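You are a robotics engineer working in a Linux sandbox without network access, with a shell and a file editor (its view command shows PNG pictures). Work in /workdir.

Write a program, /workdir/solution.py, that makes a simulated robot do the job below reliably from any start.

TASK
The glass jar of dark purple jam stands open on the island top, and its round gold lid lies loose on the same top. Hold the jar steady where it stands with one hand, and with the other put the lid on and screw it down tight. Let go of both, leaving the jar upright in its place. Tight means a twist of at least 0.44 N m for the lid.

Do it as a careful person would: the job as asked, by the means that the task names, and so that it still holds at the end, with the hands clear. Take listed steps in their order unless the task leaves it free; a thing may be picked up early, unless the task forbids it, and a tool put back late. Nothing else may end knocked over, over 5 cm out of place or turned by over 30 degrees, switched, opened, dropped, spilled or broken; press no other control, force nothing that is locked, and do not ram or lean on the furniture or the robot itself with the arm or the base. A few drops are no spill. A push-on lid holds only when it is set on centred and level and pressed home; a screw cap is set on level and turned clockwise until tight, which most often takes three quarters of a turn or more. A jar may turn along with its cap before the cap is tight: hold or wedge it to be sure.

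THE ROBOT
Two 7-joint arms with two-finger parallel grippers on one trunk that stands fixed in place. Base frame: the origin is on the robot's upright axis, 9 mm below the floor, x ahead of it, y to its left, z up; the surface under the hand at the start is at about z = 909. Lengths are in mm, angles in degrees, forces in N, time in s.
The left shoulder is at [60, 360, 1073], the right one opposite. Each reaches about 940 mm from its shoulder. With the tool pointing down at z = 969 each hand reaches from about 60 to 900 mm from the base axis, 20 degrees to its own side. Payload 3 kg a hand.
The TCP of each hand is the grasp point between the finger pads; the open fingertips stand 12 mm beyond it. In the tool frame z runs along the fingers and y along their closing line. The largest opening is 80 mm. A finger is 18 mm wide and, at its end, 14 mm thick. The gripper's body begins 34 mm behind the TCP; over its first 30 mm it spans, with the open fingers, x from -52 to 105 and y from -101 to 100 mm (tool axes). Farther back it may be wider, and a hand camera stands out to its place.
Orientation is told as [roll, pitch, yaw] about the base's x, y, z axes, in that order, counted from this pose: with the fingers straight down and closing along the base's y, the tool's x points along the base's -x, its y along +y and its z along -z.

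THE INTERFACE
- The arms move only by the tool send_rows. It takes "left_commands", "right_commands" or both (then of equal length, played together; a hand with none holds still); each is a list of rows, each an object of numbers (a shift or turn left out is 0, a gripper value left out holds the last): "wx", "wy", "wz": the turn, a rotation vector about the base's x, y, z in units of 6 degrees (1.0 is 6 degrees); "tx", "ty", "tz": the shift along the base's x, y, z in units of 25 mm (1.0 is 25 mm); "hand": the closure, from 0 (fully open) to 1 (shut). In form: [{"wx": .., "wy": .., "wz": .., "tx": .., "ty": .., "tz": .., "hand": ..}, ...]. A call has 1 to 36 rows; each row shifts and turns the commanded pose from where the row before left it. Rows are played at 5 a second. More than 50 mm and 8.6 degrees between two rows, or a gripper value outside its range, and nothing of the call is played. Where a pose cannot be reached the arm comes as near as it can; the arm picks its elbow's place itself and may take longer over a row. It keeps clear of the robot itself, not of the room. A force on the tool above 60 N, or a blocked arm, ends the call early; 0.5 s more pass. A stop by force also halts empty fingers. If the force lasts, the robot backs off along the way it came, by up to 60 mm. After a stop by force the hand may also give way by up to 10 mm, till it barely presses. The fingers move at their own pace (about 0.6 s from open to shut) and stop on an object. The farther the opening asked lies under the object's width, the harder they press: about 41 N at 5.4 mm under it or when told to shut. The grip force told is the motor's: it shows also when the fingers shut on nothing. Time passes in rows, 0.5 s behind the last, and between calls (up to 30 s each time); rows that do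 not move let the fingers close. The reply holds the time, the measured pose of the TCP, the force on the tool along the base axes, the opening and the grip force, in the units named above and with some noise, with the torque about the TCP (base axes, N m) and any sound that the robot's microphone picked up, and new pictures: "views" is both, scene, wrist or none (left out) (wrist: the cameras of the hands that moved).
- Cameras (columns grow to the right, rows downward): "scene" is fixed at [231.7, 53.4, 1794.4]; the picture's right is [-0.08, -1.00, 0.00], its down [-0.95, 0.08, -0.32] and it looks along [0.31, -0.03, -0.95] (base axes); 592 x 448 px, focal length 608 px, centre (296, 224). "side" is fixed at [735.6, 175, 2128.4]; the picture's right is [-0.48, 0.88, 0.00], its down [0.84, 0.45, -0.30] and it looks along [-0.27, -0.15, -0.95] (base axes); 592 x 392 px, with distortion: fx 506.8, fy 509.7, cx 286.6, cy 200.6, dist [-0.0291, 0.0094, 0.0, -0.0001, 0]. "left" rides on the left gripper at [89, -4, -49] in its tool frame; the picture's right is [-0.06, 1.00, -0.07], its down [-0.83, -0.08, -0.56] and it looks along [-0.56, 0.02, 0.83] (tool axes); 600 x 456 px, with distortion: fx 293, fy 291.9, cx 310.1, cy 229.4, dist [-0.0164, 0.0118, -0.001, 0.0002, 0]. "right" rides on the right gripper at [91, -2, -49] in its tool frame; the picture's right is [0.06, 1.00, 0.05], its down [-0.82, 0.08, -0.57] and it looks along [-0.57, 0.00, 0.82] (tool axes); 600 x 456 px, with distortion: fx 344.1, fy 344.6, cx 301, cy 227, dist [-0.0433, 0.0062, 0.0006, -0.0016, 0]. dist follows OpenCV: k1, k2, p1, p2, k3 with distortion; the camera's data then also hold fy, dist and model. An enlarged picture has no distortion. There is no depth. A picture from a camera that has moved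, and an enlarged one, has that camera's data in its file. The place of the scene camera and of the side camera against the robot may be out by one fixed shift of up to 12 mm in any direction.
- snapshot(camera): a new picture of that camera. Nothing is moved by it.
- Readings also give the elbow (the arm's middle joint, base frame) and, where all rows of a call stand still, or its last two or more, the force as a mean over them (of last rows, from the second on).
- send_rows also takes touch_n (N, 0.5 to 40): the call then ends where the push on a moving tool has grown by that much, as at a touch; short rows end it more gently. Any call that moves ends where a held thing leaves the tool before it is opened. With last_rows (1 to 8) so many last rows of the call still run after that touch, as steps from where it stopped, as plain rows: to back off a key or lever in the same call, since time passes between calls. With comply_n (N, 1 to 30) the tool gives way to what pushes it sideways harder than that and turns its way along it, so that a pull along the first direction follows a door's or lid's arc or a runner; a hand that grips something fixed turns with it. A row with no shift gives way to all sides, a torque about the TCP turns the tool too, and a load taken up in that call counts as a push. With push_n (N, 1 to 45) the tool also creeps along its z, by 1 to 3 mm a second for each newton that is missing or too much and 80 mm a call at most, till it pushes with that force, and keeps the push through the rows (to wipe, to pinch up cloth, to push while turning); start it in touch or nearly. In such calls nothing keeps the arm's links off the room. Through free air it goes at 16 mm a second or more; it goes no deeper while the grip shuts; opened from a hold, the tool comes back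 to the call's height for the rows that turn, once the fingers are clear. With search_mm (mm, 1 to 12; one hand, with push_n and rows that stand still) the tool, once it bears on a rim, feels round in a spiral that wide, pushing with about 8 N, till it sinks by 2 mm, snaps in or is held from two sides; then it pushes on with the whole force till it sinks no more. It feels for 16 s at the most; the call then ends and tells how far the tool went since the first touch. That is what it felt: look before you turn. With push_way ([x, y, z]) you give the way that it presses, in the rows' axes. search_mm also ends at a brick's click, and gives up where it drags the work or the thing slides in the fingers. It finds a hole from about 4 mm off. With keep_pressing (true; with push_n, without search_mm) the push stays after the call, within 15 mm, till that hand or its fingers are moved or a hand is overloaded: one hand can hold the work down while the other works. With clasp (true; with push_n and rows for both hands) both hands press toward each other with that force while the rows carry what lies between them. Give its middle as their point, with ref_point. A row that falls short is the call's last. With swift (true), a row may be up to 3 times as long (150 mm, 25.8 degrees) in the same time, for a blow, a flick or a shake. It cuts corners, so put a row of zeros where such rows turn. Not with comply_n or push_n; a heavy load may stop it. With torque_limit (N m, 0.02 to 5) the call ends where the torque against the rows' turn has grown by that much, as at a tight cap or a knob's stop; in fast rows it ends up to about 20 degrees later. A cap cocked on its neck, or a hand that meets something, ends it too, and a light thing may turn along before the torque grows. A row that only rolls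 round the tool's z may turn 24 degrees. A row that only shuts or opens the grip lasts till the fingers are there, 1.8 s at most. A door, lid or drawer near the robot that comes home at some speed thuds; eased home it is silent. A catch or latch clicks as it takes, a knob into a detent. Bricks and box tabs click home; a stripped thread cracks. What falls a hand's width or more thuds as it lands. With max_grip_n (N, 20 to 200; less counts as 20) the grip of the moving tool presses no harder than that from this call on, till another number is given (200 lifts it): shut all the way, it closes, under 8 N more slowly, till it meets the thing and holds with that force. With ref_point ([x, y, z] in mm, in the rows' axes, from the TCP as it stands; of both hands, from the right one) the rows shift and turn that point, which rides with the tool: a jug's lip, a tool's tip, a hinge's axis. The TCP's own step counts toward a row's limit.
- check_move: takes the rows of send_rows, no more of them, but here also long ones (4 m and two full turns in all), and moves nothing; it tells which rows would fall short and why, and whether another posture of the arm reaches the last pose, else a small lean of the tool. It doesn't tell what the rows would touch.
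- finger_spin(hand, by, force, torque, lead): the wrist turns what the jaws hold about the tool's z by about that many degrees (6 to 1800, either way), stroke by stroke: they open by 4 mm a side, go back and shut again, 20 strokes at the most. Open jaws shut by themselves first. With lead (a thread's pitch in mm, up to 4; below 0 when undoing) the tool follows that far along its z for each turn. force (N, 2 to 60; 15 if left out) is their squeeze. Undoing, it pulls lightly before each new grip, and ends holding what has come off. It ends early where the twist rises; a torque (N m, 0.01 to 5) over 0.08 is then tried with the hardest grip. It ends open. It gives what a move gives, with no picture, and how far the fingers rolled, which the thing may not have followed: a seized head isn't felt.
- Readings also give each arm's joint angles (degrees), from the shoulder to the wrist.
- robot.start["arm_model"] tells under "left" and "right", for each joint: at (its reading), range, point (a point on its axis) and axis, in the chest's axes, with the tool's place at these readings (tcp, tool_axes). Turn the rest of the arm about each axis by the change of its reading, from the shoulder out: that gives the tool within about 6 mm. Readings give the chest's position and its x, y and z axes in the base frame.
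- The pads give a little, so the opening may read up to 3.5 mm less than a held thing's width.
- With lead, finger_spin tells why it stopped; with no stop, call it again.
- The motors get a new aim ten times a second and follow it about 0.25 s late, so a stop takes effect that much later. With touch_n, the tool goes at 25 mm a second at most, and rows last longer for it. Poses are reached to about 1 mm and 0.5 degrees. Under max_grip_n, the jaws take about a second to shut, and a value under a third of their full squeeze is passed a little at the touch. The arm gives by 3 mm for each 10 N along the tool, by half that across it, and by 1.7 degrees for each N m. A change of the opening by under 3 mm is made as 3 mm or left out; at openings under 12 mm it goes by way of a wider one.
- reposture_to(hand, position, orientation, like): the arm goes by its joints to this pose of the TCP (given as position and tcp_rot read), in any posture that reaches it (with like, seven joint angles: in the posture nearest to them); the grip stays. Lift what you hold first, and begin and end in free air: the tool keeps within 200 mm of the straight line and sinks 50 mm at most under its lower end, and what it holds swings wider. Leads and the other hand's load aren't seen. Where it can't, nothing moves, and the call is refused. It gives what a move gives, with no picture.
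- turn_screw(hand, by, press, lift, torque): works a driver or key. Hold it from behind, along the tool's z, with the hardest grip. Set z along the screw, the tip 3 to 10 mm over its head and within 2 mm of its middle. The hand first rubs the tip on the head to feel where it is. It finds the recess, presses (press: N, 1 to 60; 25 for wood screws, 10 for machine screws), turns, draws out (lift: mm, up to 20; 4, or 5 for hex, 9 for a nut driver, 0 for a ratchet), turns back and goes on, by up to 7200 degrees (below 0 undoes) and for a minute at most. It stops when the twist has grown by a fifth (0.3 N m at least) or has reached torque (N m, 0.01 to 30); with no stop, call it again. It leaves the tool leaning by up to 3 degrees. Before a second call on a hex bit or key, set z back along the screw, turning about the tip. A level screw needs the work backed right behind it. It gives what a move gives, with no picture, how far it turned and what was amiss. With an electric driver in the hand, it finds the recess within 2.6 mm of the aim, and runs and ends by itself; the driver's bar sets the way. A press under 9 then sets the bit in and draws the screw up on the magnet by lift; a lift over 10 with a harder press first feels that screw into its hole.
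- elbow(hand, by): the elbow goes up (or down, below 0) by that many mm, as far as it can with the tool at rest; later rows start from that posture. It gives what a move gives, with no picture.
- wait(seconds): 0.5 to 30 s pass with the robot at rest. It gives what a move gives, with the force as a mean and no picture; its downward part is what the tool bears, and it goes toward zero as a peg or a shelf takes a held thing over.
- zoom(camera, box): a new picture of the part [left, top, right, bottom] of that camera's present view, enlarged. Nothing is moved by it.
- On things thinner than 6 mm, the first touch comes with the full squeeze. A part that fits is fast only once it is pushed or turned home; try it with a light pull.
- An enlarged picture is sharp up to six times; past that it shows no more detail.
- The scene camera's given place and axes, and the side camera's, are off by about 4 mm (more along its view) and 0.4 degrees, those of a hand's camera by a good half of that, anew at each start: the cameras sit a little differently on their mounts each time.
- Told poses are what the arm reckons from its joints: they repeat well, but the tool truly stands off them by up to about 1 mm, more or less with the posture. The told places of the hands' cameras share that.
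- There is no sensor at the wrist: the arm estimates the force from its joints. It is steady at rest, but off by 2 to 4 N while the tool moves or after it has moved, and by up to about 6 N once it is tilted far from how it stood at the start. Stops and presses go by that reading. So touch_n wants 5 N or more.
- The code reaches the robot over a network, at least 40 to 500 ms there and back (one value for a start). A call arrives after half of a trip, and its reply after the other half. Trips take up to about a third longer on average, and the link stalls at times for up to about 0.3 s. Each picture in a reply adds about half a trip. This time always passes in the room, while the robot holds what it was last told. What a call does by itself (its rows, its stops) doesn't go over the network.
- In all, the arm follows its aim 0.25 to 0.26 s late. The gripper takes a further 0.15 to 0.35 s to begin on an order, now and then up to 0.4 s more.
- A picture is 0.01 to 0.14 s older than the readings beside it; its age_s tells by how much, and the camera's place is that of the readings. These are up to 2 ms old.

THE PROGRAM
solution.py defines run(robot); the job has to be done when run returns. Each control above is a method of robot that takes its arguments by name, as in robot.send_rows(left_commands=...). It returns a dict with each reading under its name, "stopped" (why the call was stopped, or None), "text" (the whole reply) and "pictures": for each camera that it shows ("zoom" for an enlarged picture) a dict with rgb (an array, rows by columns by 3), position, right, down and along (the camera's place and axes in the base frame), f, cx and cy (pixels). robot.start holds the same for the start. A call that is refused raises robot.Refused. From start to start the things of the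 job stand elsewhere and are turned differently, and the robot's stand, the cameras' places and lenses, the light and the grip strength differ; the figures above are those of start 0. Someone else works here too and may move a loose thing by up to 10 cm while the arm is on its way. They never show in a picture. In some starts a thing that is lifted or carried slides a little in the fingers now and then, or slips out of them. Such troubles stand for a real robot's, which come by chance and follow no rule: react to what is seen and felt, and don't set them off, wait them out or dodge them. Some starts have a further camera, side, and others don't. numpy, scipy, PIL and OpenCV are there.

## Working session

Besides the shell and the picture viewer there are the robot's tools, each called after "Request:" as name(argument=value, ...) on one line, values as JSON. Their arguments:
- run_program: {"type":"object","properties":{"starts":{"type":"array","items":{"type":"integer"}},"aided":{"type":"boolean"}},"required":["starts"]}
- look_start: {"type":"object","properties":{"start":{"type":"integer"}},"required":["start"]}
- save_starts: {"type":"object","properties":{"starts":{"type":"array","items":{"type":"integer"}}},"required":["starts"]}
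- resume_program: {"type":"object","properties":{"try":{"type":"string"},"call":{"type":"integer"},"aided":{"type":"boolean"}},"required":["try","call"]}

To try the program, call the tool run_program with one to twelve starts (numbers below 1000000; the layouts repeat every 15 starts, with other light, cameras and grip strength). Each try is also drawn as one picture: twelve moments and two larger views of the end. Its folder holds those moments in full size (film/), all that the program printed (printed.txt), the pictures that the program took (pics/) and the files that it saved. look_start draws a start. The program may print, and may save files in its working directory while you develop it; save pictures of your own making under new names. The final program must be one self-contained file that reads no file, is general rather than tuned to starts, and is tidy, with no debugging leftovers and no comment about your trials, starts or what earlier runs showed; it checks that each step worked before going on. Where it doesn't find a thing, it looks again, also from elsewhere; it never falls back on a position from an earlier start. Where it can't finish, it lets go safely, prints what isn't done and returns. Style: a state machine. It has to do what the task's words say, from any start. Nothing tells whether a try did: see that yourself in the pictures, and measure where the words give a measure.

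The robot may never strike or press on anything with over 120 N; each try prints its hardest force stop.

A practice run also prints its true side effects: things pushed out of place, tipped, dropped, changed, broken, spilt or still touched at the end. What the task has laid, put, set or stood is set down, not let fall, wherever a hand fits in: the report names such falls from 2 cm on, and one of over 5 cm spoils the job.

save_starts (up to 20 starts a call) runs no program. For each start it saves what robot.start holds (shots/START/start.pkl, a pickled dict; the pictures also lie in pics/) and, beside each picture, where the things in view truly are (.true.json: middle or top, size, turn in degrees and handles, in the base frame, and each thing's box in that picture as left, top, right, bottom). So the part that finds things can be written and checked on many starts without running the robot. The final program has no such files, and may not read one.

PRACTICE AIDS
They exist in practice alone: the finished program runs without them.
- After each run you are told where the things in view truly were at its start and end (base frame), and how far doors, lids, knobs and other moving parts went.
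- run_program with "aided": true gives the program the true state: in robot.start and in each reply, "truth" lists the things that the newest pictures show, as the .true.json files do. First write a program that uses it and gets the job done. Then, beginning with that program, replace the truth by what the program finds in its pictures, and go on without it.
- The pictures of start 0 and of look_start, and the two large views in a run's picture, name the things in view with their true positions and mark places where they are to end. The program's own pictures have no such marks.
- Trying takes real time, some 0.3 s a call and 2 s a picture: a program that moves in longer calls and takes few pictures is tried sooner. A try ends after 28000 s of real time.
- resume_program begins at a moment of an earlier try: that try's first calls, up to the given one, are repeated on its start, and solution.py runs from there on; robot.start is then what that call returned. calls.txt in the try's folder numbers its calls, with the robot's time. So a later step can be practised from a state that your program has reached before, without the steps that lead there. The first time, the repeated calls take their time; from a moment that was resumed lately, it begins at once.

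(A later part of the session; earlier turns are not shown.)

```bash
cd /workdir && ls . dev tmp runs | head -100 && cat dev/base.py && cat dev/e6.py
```

```text
.:
dev
pics
runs
shots
solution.py
start0
tmp

dev:
base.py
e1.py
e2.py
e3.py
e4.py
e5.py
e6.py
e7.py
e8.py
e9.py
kin.py
x.py

runs:
002_start0
003_start6
003_start8
004_start10
005_start10
006_start10
007_start0
007_start1
007_start11
007_start12
007_start7
007_start8
008_start12
009_start12
010_start11
011_start8

tmp:
a.jpg
a.png
ik1.py
ik2.py
left0.png
left9.png
m.py
mont.py
right0.png
right9.png
scene0.png
scene18.png
scene9.png
side0.png
side9.png
tr.py
import numpy as np, cv2, pickle
from scipy.spatial.transform import Rotation as Rot
R0=np.diag([-1.,1,-1])
def rpy2R(a): return Rot.from_euler('xyz',a,degrees=True).as_matrix()@R0
def R2rpy(R): return Rot.from_matrix(R@R0.T).as_euler('xyz',degrees=True)
def Rz(a): return Rot.from_euler('z',a,degrees=True).as_matrix()
def down(yaw): return Rz(yaw)@R0
def level(az,pitch=0):
    a=np.radians(az);p=np.radians(pitch)
    z=np.array([np.cos(a)*np.cos(p),np.sin(a)*np.cos(p),-np.sin(p)]);x=np.array([np.cos(a)*np.sin(p),np.sin(a)*np.sin(p),np.cos(p)])
    return np.column_stack([x,np.cross(z,x),z])
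class B:
    def __init__(s,robot):
        s.r=robot;s.last=robot.start
    def pose(s,h): return np.array(s.last[h+'_position'],float),rpy2R(s.last[h+'_tcp_rot'])
    def call(s,name,**k):
        o=getattr(s.r,name)(**k)
        if 'left_position' in o: s.last=o
        return o
    def rows(s,h,p,R=None,step=40,ang=8,hand=None):
        p0,Ra=s.pose(h); R=Ra if R is None else R
        d=np.array(p,float)-p0; w=Rot.from_matrix(R@Ra.T).as_rotvec(degrees=True)
        n=max(1,int(np.ceil(max(np.linalg.norm(d)/step,np.linalg.norm(w)/ang))))
        row=dict(zip(('tx','ty','tz','wx','wy','wz'),map(float,np.r_[d/25/n,w/6/n])))
        if hand is not None: row['hand']=hand
        return [dict(row) for _ in range(n)]
    def move(s,h,p,R=None,step=40,ang=8,hand=None,**k):
        rows=s.rows(h,p,R,step,ang,hand)
        for i in range(0,len(rows),36):
            o=s.call('send_rows',**{h+'_commands':rows[i:i+36]},**k)
            if o['stopped']: break
        return o
    def show(s,tag,h=None):
        o=s.last
        for hh in ([h] if h else ['left','right']):
            print(tag,hh,'t',o['time'],o[hh+'_position'],o[hh+'_tcp_rot'],'F',o[hh+'_force'],'M',o[hh+'_moment'],'w',o[hh+'_width'],o[hh+'_finger_force'],'q',o[hh+'_joint angles'],'stop',o['stopped'])
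def find(o,n):
    T=o['truth']; T=T['things'] if isinstance(T,dict) else T
    return next((t for t in T if t['name']==n),None)
SG={'left':1,'right':-1}
def slack(h,p):
    r=np.hypot(p[0]-60,p[1]-SG[h]*360)-88; return 719-np.hypot(r,p[2]+207-1073)
def bearing(h,p): return np.degrees(np.arctan2(p[1]-SG[h]*360,p[0]-60))
def run(robot):
    P=[]
    try: main(robot,P)
    finally: pickle.dump(P,open('P.pkl','wb'))
def main(robot,P):
    b=B(robot); S={}
    def upd(o):
        for k,n in(('j','blueberry jam jar'),('l','lid')):
            t=find(o,n)
            if t: S[k]=t
    def pic(tag,cam):
        o=robot.snapshot(camera=cam); upd(o)
        P.append(dict(o['pictures'][cam],tag=tag,cam=cam,pose=b.pose(cam) if cam in SG else None,jar=S['j'],lid=S['l'],w=b.last.get(cam+'_width')))
        l,j=S['l'],S['j']; print(f"{b.last['time']:6.1f} {tag} {cam}",'lid',l['centre'],l['tilt'],l['yaw'],'| jar',j['centre'],j['yaw'],j['tilt'])
    def extra(o): return [l[:110] for l in o['text'].split('\n') if not l.startswith(('left','right','time','chest','head'))]
    def sh(tag,h): o=b.last; print(f"{o['time']:6.1f}   {tag}",h,o[h+'_position'],o[h+'_tcp_rot'],o[h+'_force'],o[h+'_moment'],o[h+'_width'],o[h+'_finger_force'],extra(o))
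    def both(pl,yl,pr,yr):
        n=max(len(b.rows('left',pl,down(yl))),len(b.rows('right',pr,down(yr))))
        k={}
        for h,p,y in(('left',pl,yl),('right',pr,yr)):
            r=b.rows(h,p,down(y)); k[h+'_commands']=[{a:v*len(r)/n for a,v in r[0].items()}]*n+[{}]
        b.call('send_rows',**k)
    upd(robot.start)
    for c,p in robot.start['pictures'].items(): P.append(dict(p,tag='start',cam=c,pose=b.pose(c) if c in SG else None,jar=S['j'],lid=S['l']))
    both([400,150,1330],0,[400,-150,1330],0); pic('A','left'); pic('A','right')
    both([450,330,1300],-15,[450,-330,1300],15); pic('B','left'); pic('B','right')
    zt,top=S['j']['foot_top_z']
    def J(): return np.array(S['j']['centre'][:2])
    def L(): return np.array(S['l']['centre'][:2])
    sc={h:min(slack(h,[*J(),top+35]),60)+(100 if slack(h,[*L(),zt+50])>10 else 0)-(1000 if slack(h,[*J(),top+35])<15 else 0) for h in SG}
    cap=max(sc,key=sc.get); hold='left' if cap=='right' else 'right'
    def pick(h):
        def cost(y):
            q=Rz(y)[:2,:2].T@(J()-L())
            cl=min(np.hypot(max(abs(q[0])-30,0),max(abs(q[1])-102,0)),np.hypot(max(abs(q[0]+28)-82,0),max(abs(q[1])-20,0)))-S['j']['size'][0]/2
            return abs(y-(bearing(h,L())-SG[h]*20))+10*max(0,30-cl)
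        for i in range(3):
            l=L(); y=min(np.arange(-130,131,5),key=cost)
            b.move(h,[*l,zt+150]-Rz(bearing(h,l))[:,0]*50,down(y),hand=0); pic('lid_hi',h)
            if np.linalg.norm(L()-l)>3: continue
            b.move(h,[*l,zt+70]-Rz(bearing(h,l))[:,0]*10,down(y),step=25); pic('lid_mid',h)
            if np.linalg.norm(L()-l)>3: continue
            b.move(h,[*l,zt+35],down(y),step=15); pic('lid_lo',h)
            if np.linalg.norm(L()-l)>3: continue
            break
        b.move(h,[*l,zt+20],down(y),step=5)
        b.move(h,[*l,zt+5],down(y),step=1.5,touch_n=6); sh('touch %.1f'%(b.pose(h)[0][2]-zt),h)
        b.move(h,[*l,b.pose(h)[0][2]+1.5],down(y))
        b.call('send_rows',**{h+'_commands':[{'hand':1}]}); sh('grip',h); pic('lid_grip',h)
        b.move(h,[*l,zt+30],down(y),step=8); sh('lift',h); pic('lid_lift',h)
    if slack(cap,[*L(),zt+50])<=10:
        pick(hold)
        spot=L()-Rz(bearing(cap,L()))[:2,0]*(40-slack(cap,[*L(),zt+50]))
        b.move(hold,[*spot,zt+30],step=15); sh('relay',hold)
        b.move(hold,[*spot,zt+5],step=1.5,touch_n=6); sh('relay down',hold)
        b.call('send_rows',**{hold+'_commands':[{'hand':0}]})
        b.move(hold,[*spot,zt+150]); pic('relay',hold)
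        b.move(hold,[450,SG[hold]*330,1300],down(-15*SG[hold]))
    pick(cap)
    az=bearing(hold,J())-SG[hold]*45
    yc=az+180*SG[hold]
    wait=J()+Rz(az)[:2,0]*130
    while slack(cap,[*wait,top+40])<20: wait-=Rz(bearing(cap,wait))[:2,0]*10
    up=L()
    while slack(cap,[*up,top+40])<10: up-=Rz(bearing(cap,up))[:2,0]*5
    b.move(cap,[*up,top+40],step=25); sh('up',cap); pic('lid_up',cap)
    b.move(cap,[*wait,top+40],down(yc+45),step=25); sh('wait',cap); pic('lid_wait',cap)
    R=level(az); D=S['j']['size'][0]; off=max(11,12+np.sqrt(max(0,(D/2)**2-39**2))-3); zh=zt+max(58,.6*(top-zt))
    for i in range(3):
        j=J(); g=np.array([*j,zh])-R[:,2]*off; pre=g-R[:,2]*80
        b.move(hold,pre+[0,0,130]-R[:,2]*50,R); pic('jar_hi',hold)
        if np.linalg.norm(J()-j)>3: continue
        b.move(hold,pre,R,step=20); pic('jar_pre',hold)
        if np.linalg.norm(J()-j)>3: continue
        b.move(hold,g-R[:,2]*40,R,step=12); pic('jar_near',hold)
        if np.linalg.norm(J()-j)>3: continue
        break
    b.move(hold,g,R,step=8); sh('at',hold)
    b.call('send_rows',**{hold+'_commands':[{'hand':1}]}); sh('hold',hold); pic('jar_held',hold)
    b.move(cap,[*J(),top+35],down(yc+45),step=20); sh('above',cap); pic('lid_above',cap); pic('lid_above',hold)
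    if b.last[cap+'_width']<30: print('LOST'); b.move(cap,[450,SG[cap]*150,1300],down(0),hand=0); pic('lost',cap); pic('lost','scene'); return
    b.move(cap,[*J(),top+22],down(yc+45),step=5)
    b.move(cap,[*J(),top],down(yc+45),step=1.2,touch_n=6); sh('on %.1f'%(b.pose(cap)[0][2]-top),cap)
    if b.pose(cap)[0][2]>top+9:
        b.call('send_rows',**{cap+'_commands':[{}]*3},push_n=8,search_mm=6); sh('search',cap)
    pic('seated',cap); pic('seated',hold)
    z=b.pose(cap)[0][2]
    for k in range(7):
        o=b.call('send_rows',**{cap+'_commands':[{'wz':-1}]*15},push_n=6,torque_limit=0.6); sh('turn',cap)
        if o['stopped']: break
        p,_=b.pose(cap)
        b.call('send_rows',**{cap+'_commands':[{'hand':0}]})
        b.move(cap,[*p[:2],z-k-1],down(yc+45))
        b.call('send_rows',**{cap+'_commands':[{'hand':1}]})
    for k in range(5):
        o=b.call('send_rows',**{cap+'_commands':[{'wz':-1/6}]*2+[{}]*4}); sh('tight',cap); sh('     ',hold)
        if o[cap+'_moment'][2]>1: break
    pic('tight',hold)
    b.call('send_rows',**{cap+'_commands':[{'hand':0}]})
    p,_=b.pose(cap); b.move(cap,p+[0,0,40],step=10); pic('end',cap)
    b.call('send_rows',**{hold+'_commands':[{'hand':0}]})
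    b.move(hold,pre,R,step=10); pic('end',hold)
```

```bash
cd /workdir && cat dev/x.py dev/kin.py tmp/tr.py tmp/mont.py; cat solution.py | tail -80
```

```text
def find(o,n):
    T=o['truth']; T=T['things'] if isinstance(T,dict) else T
    return next((t for t in T if t['name']==n),None)
def tools(robot,b,cam):
    def tr(tag=''):
        o=robot.snapshot(camera=cam); l=find(o,'lid'); j=find(o,'blueberry jam jar'); print('   TRUTH',tag,l and (l['centre'],l['tilt'],l['foot_top_z'],l['yaw']),'|',j and (j['centre'],j['yaw'],j['tilt']))
    def extra(o): return [l[:90] for l in o['text'].split('\n') if not l.startswith(('left_','right_','left j','right j','time','chest','head'))]
    def sh(tag,h): o=b.last; print(f"{o['time']:6.1f} {tag}",h[0],o[h+'_position'],o[h+'_tcp_rot'],o[h+'_force'],o[h+'_moment'],o[h+'_width'],extra(o))
    def S(h,rows,**k): return b.call('send_rows',**{h+'_commands':rows},**k)
    return tr,sh,S
def fine(b,h,p,R,**k):
    for i in range(3):
        b.move(h,p,R,**k)
        q,Q=b.pose(h)
        if np.linalg.norm(q-p)<.5 and Rot.from_matrix(Q@R.T).magnitude()<.006: break
import numpy as np,pickle
from scipy.spatial.transform import Rotation as Rot
from scipy.optimize import least_squares
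def rod(a,t):
    K=np.array([[0,-a[2],a[1]],[a[2],0,-a[0]],[-a[1],a[0],0]]);return np.eye(3)+np.sin(t)*K+(1-np.cos(t))*K@K
class Arm:
    def __init__(s,m,chest):
        s.at=np.array(m['at']);s.rng=np.array(m['range']);s.pt=np.array(m['point'])+chest;s.ax=np.array(m['axis']);s.ax/=np.linalg.norm(s.ax,axis=1)[:,None]
        s.tcp=np.array(m['tcp'])+chest;s.R=np.array(m['tool_axes']).T
    def fk(s,q):
        R=np.eye(3);t=np.zeros(3);P=[];A=[]
        for i in range(7):
            P.append(R@s.pt[i]+t);A.append(R@s.ax[i])
            Q=rod(s.ax[i],np.radians(q[i]-s.at[i]))
            t=t+R@(s.pt[i]-Q@s.pt[i]);R=R@Q
        return R@s.tcp+t,R@s.R,np.array(P),np.array(A)
    def ik(s,p,R,q0,n=60,centre=0.0):
        q=np.array(q0,float);mid=s.rng.mean(1);half=(s.rng[:,1]-s.rng[:,0])/2
        for k in range(n):
            t,Q,P,A=s.fk(q)
            e=np.r_[(p-t)/300,Rot.from_matrix(R@Q.T).as_rotvec()]
            J=np.vstack([np.cross(A,t-P).T/300,A.T])
            Ji=J.T@np.linalg.inv(J@J.T+1e-3*np.eye(6))
            dq=Ji@e
            if k<n-8: dq+=(np.eye(7)-Ji@J)@(-centre*((q-mid)/half)**5)
            dq*=min(1,0.3/max(1e-9,np.abs(dq).max()))
            q=np.clip(q+np.degrees(dq),s.rng[:,0],s.rng[:,1])
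        return q,np.linalg.norm(e)*300
import json,glob
def truth(s):
    T={}
    for f in glob.glob(f'/workdir/shots/{s}/pics/*.true.json'):
        for t in json.load(open(f))['things']:
            T.setdefault(t['name'],t)
    return T
import sys
from PIL import Image,ImageDraw
fs=sys.argv[2:];n=int(sys.argv[1]);W=Image.new('RGB',(n*604,((len(fs)+n-1)//n)*460))
for i,f in enumerate(fs):
    im=Image.open(f).convert('RGB');ImageDraw.Draw(im).text((3,3),f[-34:],fill=(255,255,0));W.paste(im,((i%n)*604,(i//n)*460))
W.save('/workdir/tmp/a.jpg',quality=88)
import numpy as np, cv2, pickle
from scipy.spatial.transform import Rotation as Rot
R0=np.diag([-1.,1,-1])
def rpy2R(a): return Rot.from_euler('xyz',a,degrees=True).as_matrix()@R0
def R2rpy(R): return Rot.from_matrix(R@R0.T).as_euler('xyz',degrees=True)
def Rz(a): return Rot.from_euler('z',a,degrees=True).as_matrix()
def down(yaw): return Rz(yaw)@R0
def level(az,pitch=0):
    a=np.radians(az);p=np.radians(pitch)
    z=np.array([np.cos(a)*np.cos(p),np.sin(a)*np.cos(p),-np.sin(p)]);x=np.array([np.cos(a)*np.sin(p),np.sin(a)*np.sin(p),np.cos(p)])
    return np.column_stack([x,np.cross(z,x),z])
class B:
    def __init__(s,robot):
        s.r=robot;s.last=robot.start
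    def pose(s,h): return np.array(s.last[h+'_position'],float),rpy2R(s.last[h+'_tcp_rot'])
    def call(s,name,**k):
        o=getattr(s.r,name)(**k)
        if 'left_position' in o: s.last=o
        return o
    def rows(s,h,p,R=None,step=40,ang=8,hand=None):
        p0,Ra=s.pose(h); R=Ra if R is None else R
        d=np.array(p,float)-p0; w=Rot.from_matrix(R@Ra.T).as_rotvec(degrees=True)
        n=max(1,int(np.ceil(max(np.linalg.norm(d)/step,np.linalg.norm(w)/ang))))
        row=dict(zip(('tx','ty','tz','wx','wy','wz'),map(float,np.r_[d/25/n,w/6/n])))
        if hand is not None: row['hand']=hand
        return [dict(row) for _ in range(n)]
    def move(s,h,p,R=None,step=40,ang=8,hand=None,**k):
        rows=s.rows(h,p,R,step,ang,hand)
        for i in range(0,len(rows),36):
            o=s.call('send_rows',**{h+'_commands':rows[i:i+36]},**k)
            if o['stopped']: break
        return o
    def show(s,tag,h=None):
        o=s.last
        for hh in ([h] if h else ['left','right']):
            print(tag,hh,'t',o['time'],o[hh+'_position'],o[hh+'_tcp_rot'],'F',o[hh+'_force'],'M',o[hh+'_moment'],'w',o[hh+'_width'],o[hh+'_finger_force'],'q',o[hh+'_joint angles'],'stop',o['stopped'])
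def find(o,n):
    T=o['truth']; T=T['things'] if isinstance(T,dict) else T
    return next((t for t in T if t['name']==n),None)
def tools(robot,b,cam):
    def tr(tag=''):
        o=robot.snapshot(camera=cam); l=find(o,'lid'); j=find(o,'blueberry jam jar'); print('   TRUTH',tag,l and (l['centre'],l['tilt'],l['foot_top_z'],l['yaw']),'|',j and (j['centre'],j['yaw'],j['tilt']))
    def extra(o): return [l[:90] for l in o['text'].split('\n') if not l.startswith(('left_','right_','left j','right j','time','chest','head'))]
    def sh(tag,h): o=b.last; print(f"{o['time']:6.1f} {tag}",h[0],o[h+'_position'],o[h+'_tcp_rot'],o[h+'_force'],o[h+'_moment'],o[h+'_width'],extra(o))
    def S(h,rows,**k): return b.call('send_rows',**{h+'_commands':rows},**k)
    return tr,sh,S
def fine(b,h,p,R,**k):
    for i in range(3):
        b.move(h,p,R,**k)
        q,Q=b.pose(h)
        if np.linalg.norm(q-p)<.5 and Rot.from_matrix(Q@R.T).magnitude()<.006: break
def run(robot):
    b=B(robot); tr,sh,S=tools(robot,b,'left'); h='right'; H='left'
    R=b.pose(H)[1]; az=np.degrees(np.arctan2(R[1,2],R[0,2])); R=level(az); z=b.pose(h)[0][2]
    S(h,[{'hand':0}])
    small=b.last['left_width']<70
    for off,zh in ([(11,58),(9,58),(7.5,58),(9,55.5),(14,58)] if small else [(18,69),(15,69),(13,69),(15,58),(22,60)]):
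        S(H,[{'hand':0}])
        j=find(robot.snapshot(camera=H),'blueberry jam jar'); c=np.array(j['centre']); zt=j['foot_top_z'][0]
        fine(b,H,np.r_[c[:2],zt+zh]-R[:,2]*off,R,step=2); S(H,[{'hand':1}]); sh(f'HOLD {off} {zh}',H)
        c=np.array(find(robot.snapshot(camera=H),'blueberry jam jar')['centre']); print('   real off',(c-b.pose(H)[0])@R[:,2])
        fine(b,h,np.r_[c[:2],z],down(az+180+25)); S(h,[{'hand':1}])
        m=[]
        for i in range(9):
            o=S(h,[{'wz':-1/6}]*2+[{}]*2); m.append((o[h+'_moment'][2]))
        print(m); sh('',h); tr(); S(h,[{'hand':0}])
```

```bash
cd /workdir && cat > tmp/pm.py <<'E'
import sys,pickle
from PIL import Image,ImageDraw
def mont(ims,n,out='/workdir/tmp/a.jpg',w=480,h=365):
    W=Image.new('RGB',(n*(w+2),((len(ims)+n-1)//n)*(h+2)))
    for i,(t,a) in enumerate(ims):
        im=Image.fromarray(a).convert('RGB'); s=min(w/im.width,h/im.height); im=im.resize((int(im.width*s),int(im.height*s)),Image.LANCZOS)
        ImageDraw.Draw(im).text((3,3),t,fill=(255,255,0));W.paste(im,((i%n)*(w+2),(i//n)*(h+2)))
    W.save(out,quality=85)
if __name__=='__main__':
    P=pickle.load(open(f'/workdir/runs/{sys.argv[1]}/P.pkl','rb'))
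    tags=sys.argv[2].split(',')
    mont([(p['tag']+' '+p['cam'],p['rgb']) for p in P if p['tag'] in tags],int(sys.argv[3]) if len(sys.argv)>3 else 3)
E
python tmp/pm.py 007_start1 start,A,B,lid_hi,lid_mid; cat runs/007_start1/printed.txt | cut -c1-220
```

```text
   2.3 A left lid [577.0, 167.0, 892.0] 0 -123.0 | jar [588.0, -295.0, 934.0] -60.0 0
   2.3 A right lid [577.0, 167.0, 892.0] 0 -123.0 | jar [588.0, -295.0, 934.0] -60.0 0
   4.4 B left lid [577.0, 167.0, 892.0] 0 -123.0 | jar [588.0, -295.0, 934.0] -60.0 0
   4.4 B right lid [577.0, 167.0, 892.0] 0 -123.0 | jar [588.0, -295.0, 934.0] -60.0 0
   8.0 lid_hi right lid [577.0, 167.0, 892.0] 0 -123.0 | jar [588.0, -295.0, 934.0] -60.0 0
   9.4 lid_mid right lid [577.0, 167.0, 892.0] 0 -123.0 | jar [588.0, -295.0, 934.0] -60.0 0
  10.7 lid_lo right lid [577.0, 167.0, 892.0] 0 -123.0 | jar [588.0, -295.0, 934.0] -60.0 0
  14.7   touch 11.5 right [577.0, 166.5, 896.5] [-0.1, 0.1, 65.0] [-1.1, -1.2, 3.3] [0.17, -0.02, 0.07] 79.9 0.1 ['stopped in row 9 (right hand): the force on the tool changed by as much as was asked; the commanded pose 
  17.1   grip right [577.2, 167.5, 898.3] [0.0, -0.3, 65.0] [-0.4, -0.1, 2.8] [-0.02, 0.04, -0.08] 56.6 62.2 []
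  17.1 lid_grip right lid [577.0, 167.0, 892.0] 0 -123.0 | jar [588.0, -295.0, 934.0] -60.0 0
  18.4   lift right [576.9, 166.9, 914.6] [-0.3, 0.2, 65.1] [-0.9, -0.8, 1.7] [0.05, -0.04, -0.11] 56.6 61.9 []
  18.4 lid_lift right lid [577.0, 166.0, 909.0] 0 -123.0 | jar [588.0, -295.0, 934.0] -60.0 0
  20.1   up right [577.2, 165.9, 1022.9] [-0.2, 0.3, 65.1] [-1.5, -1.3, -1.0] [0.05, -0.09, -0.01] 56.6 61.7 []
  20.1 lid_up right lid [577.0, 165.0, 1017.0] 1 -123.0 | jar [588.0, -295.0, 934.0] -60.0 0
  25.5   wait right [574.2, -425.0, 1023.5] [0.1, -0.1, 128.6] [-0.5, -1.1, 1.9] [0.09, 0.02, 0.0] 56.6 62.0 []
  25.5 lid_wait right lid [575.0, -426.0, 1017.0] 0 -59.0 | jar [588.0, -295.0, 934.0] -60.0 0
  29.4 jar_hi left lid [575.0, -425.0, 1017.0] 0 -60.0 | jar [588.0, -295.0, 934.0] -60.0 0
  31.6 jar_pre left lid [575.0, -426.0, 1017.0] 0 -60.0 | jar [588.0, -295.0, 934.0] -60.0 0
  33.1 jar_near left lid [575.0, -426.0, 1017.0] 0 -60.0 | jar [588.0, -295.0, 934.0] -60.0 0
  34.8   at left [589.2, -283.6, 943.5] [-143.5, 89.6, -59.6] [-2.5, 1.2, 0.8] [0.09, -0.19, 0.41] 79.9 0.0 []
  36.5   hold left [589.0, -283.9, 943.9] [-150.5, 89.6, -66.5] [-2.1, 1.4, 0.6] [0.11, -0.13, 0.35] 67.0 61.9 []
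  36.5 jar_held left lid [575.0, -426.0, 1017.0] 0 -60.0 | jar [587.0, -295.0, 934.0] -60.0 0
  38.6   above right [587.0, -294.9, 1017.5] [0.1, -0.2, 129.0] [-1.8, -0.6, 0.8] [0.16, -0.19, 0.0] 56.6 61.6 []
  38.6 lid_above right lid [588.0, -296.0, 1011.0] 0 -59.0 | jar [587.0, -295.0, 934.0] -60.0 0
  38.6 lid_above left lid [588.0, -296.0, 1011.0] 0 -59.0 | jar [587.0, -295.0, 934.0] -60.0 0
  42.9   on 13.1 right [588.0, -294.8, 996.1] [0.1, 0.0, 129.0] [-0.1, -0.8, 1.2] [0.08, -0.02, 0.01] 56.6 61.9 ['stopped in row 12 (right hand): the force on the tool changed by as much as was asked; the commanded pose 
  60.4   search right [584.4, -296.3, 988.7] [0.3, 0.4, 128.0] [-0.1, 2.4, 9.0] [-0.33, 0.26, 0.04] 56.6 61.5 ['the right tool went since the first touch: [-2.7, -2.1, -0.1]']
  60.4 seated right lid [585.0, -297.0, 982.0] 0 -60.0 | jar [585.0, -297.0, 934.0] -59.0 0
  60.4 seated left lid [585.0, -297.0, 982.0] 0 -60.0 | jar [585.0, -297.0, 934.0] -59.0 0
  64.2   turn right [585.1, -296.3, 987.8] [0.2, 0.1, 38.3] [5.6, 1.0, 5.6] [0.07, 0.2, -0.04] 56.6 61.7 []
  75.0   turn right [584.1, -297.4, 983.4] [-0.3, -0.3, 38.8] [4.0, 1.4, 6.5] [0.21, 0.29, -0.03] 56.6 61.8 []
  85.7   turn right [583.2, -298.2, 983.0] [0.1, -0.2, 39.3] [4.6, 4.8, 7.4] [-0.03, 0.17, 0.19] 56.6 61.6 []
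  94.0   turn right [581.2, -298.7, 982.2] [-0.1, -0.1, 124.3] [-0.1, -1.1, 2.1] [0.11, 0.12, 0.02] 57.0 62.1 ['stopped in row 3 (right hand): the torque grew by the amount asked; the commanded pose is now the measured o
  95.8   tight right [581.1, -298.6, 982.2] [-0.2, 0.0, 123.3] [0.0, -0.4, 2.6] [0.04, 0.12, 0.61] 57.0 62.1 []
  95.8         left [583.6, -286.8, 943.9] [-126.3, 89.4, -44.7] [-1.9, -0.3, -0.7] [-0.17, -0.07, -0.11] 66.6 60.2 []
  97.5   tight right [580.9, -298.5, 982.2] [-0.1, 0.0, 122.3] [-1.9, 1.7, 2.6] [-0.01, 0.21, 1.05] 57.0 62.6 []
  97.5         left [583.5, -286.7, 943.9] [-125.3, 89.5, -44.5] [-0.7, -1.1, 0.2] [-0.08, -0.07, -0.54] 66.6 59.8 []
  97.5 tight left lid [581.0, -298.0, 980.0] 0 27.0 | jar [581.0, -298.0, 934.0] -62.0 0
 100.2 end right lid [582.0, -298.0, 980.0] 0 30.0 | jar [582.0, -298.0, 934.0] -61.0 0
 103.9 end left lid [582.0, -298.0, 980.0] 0 30.0 | jar [582.0, -298.0, 934.0] -61.0 0
```

View /workdir/tmp/a.jpg

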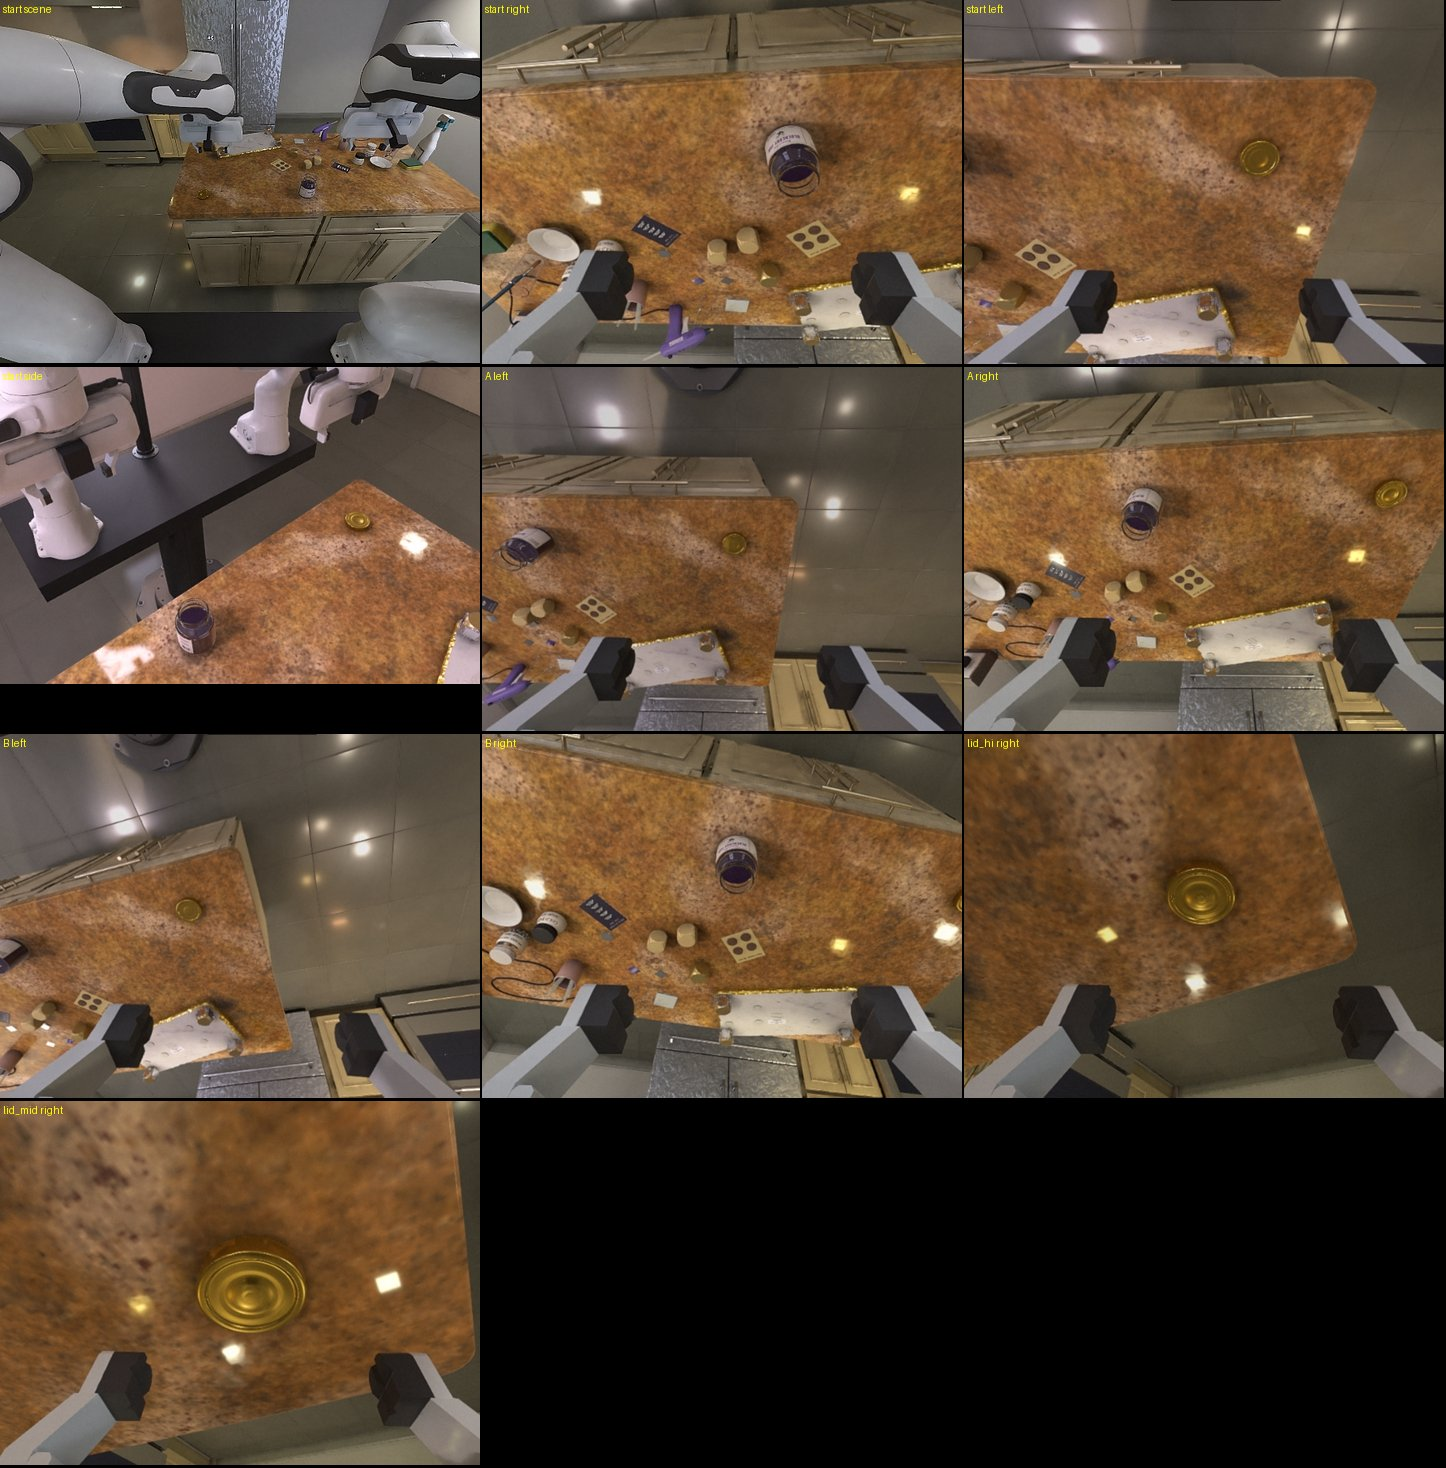

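```bash
cd /workdir && python tmp/pm.py 007_start1 lid_lo,lid_grip,lid_up,lid_wait,jar_hi,jar_pre,jar_near,jar_held,lid_above,seated
```

```text
(no output)
```

View /workdir/tmp/a.jpg

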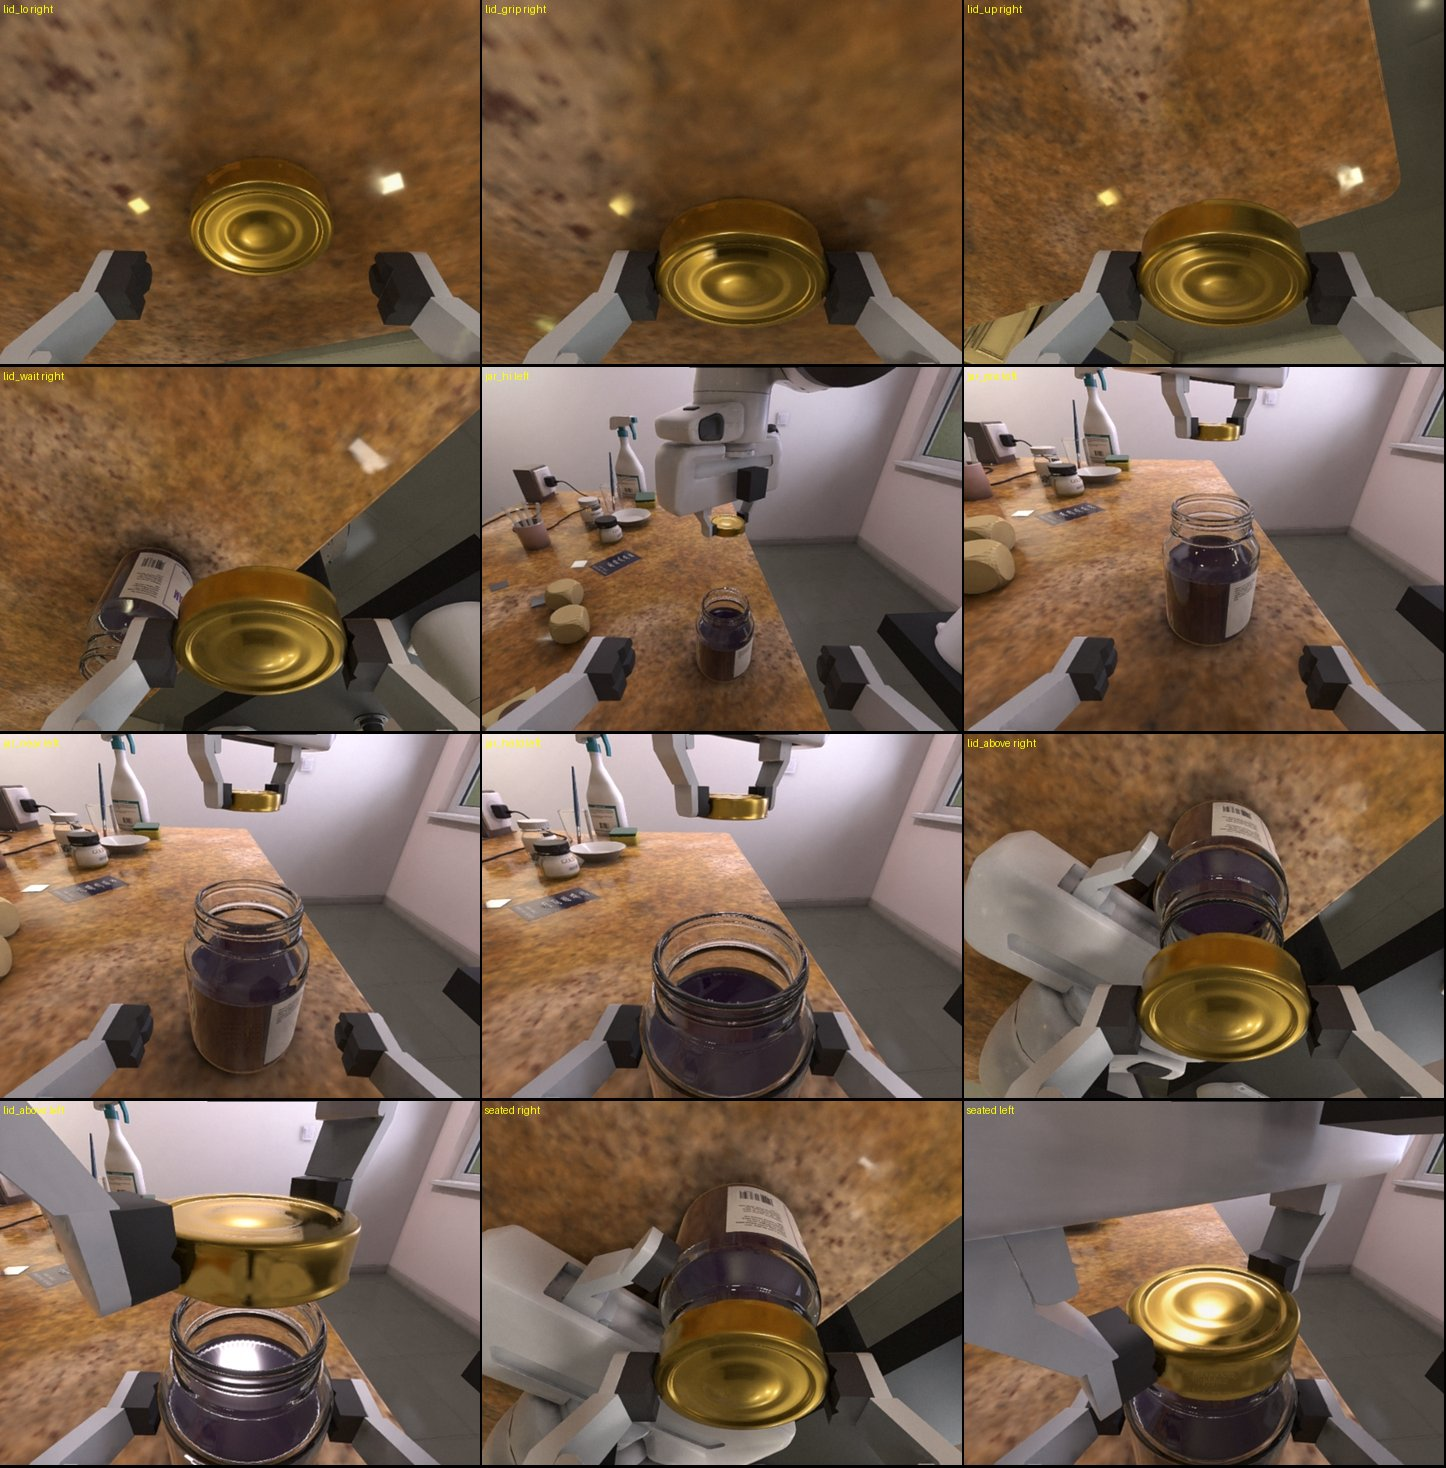

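```bash
cd /workdir && cat > tmp/f1.py <<'E'
import pickle,cv2,numpy as np
from PIL import Image
out=[]
for r,tag in (('007_start1','lid_lo'),('007_start8','jar_pre')):
    P=pickle.load(open(f'runs/{r}/P.pkl','rb'))
    p=[p for p in P if p['tag']==tag][0]
    a=p['rgb'][240:]
    out.append(cv2.resize(a,None,fx=2.5,fy=2.5,interpolation=cv2.INTER_CUBIC))
Image.fromarray(np.vstack(out)).save('tmp/a.jpg',quality=88)
E
python tmp/f1.py; grep -E "lid_grip|lid_lift|lid_up|lid_wait|lid_above|   up|   wait|   above|   grip|  lift" runs/007_start8/printed.txt | cut -c1-150
```

```text
  16.8   grip right [599.4, 190.8, 967.0] [0.0, 0.2, 65.0] [1.1, 0.3, 0.9] [-0.02, 0.16, 0.1] 66.9 31.8 []
  16.8 lid_grip right lid [599.0, 192.0, 961.0] 0 -62.0 | jar [700.0, -50.0, 1011.0] 148.0 0
  18.1   lift right [600.3, 191.2, 983.1] [0.0, 0.2, 65.0] [-2.6, 0.7, -1.1] [-0.02, -0.12, 0.0] 66.9 31.8 []
  18.1 lid_lift right lid [600.0, 192.0, 976.0] 0 -62.0 | jar [700.0, -50.0, 1011.0] 148.0 0
  20.0   up right [585.4, 178.2, 1107.2] [0.0, 0.3, 65.0] [-1.3, -0.4, -1.9] [0.1, -0.01, 0.13] 66.9 32.6 []
  20.0 lid_up right lid [585.0, 179.0, 1101.0] 0 -62.0 | jar [700.0, -50.0, 1011.0] 148.0 0
  23.9   wait right [727.8, -176.9, 1107.4] [0.0, -0.3, 147.2] [-0.8, 0.8, 0.0] [-0.06, -0.14, -0.08] 66.7 31.4 []
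  23.9 lid_wait right lid [728.0, -176.0, 1098.0] 0 18.0 | jar [700.0, -50.0, 1011.0] 148.0 0
  37.4   above right [700.4, -51.3, 1103.0] [0.1, -0.2, 147.5] [-0.1, -2.4, 0.3] [0.19, 0.05, 0.04] 66.7 30.9 []
  37.4 lid_above right lid [700.0, -51.0, 1093.0] 0 19.0 | jar [700.0, -51.0, 1011.0] 148.0 0
  37.4 lid_above left lid [700.0, -51.0, 1093.0] 0 19.0 | jar [700.0, -51.0, 1011.0] 148.0 0
```

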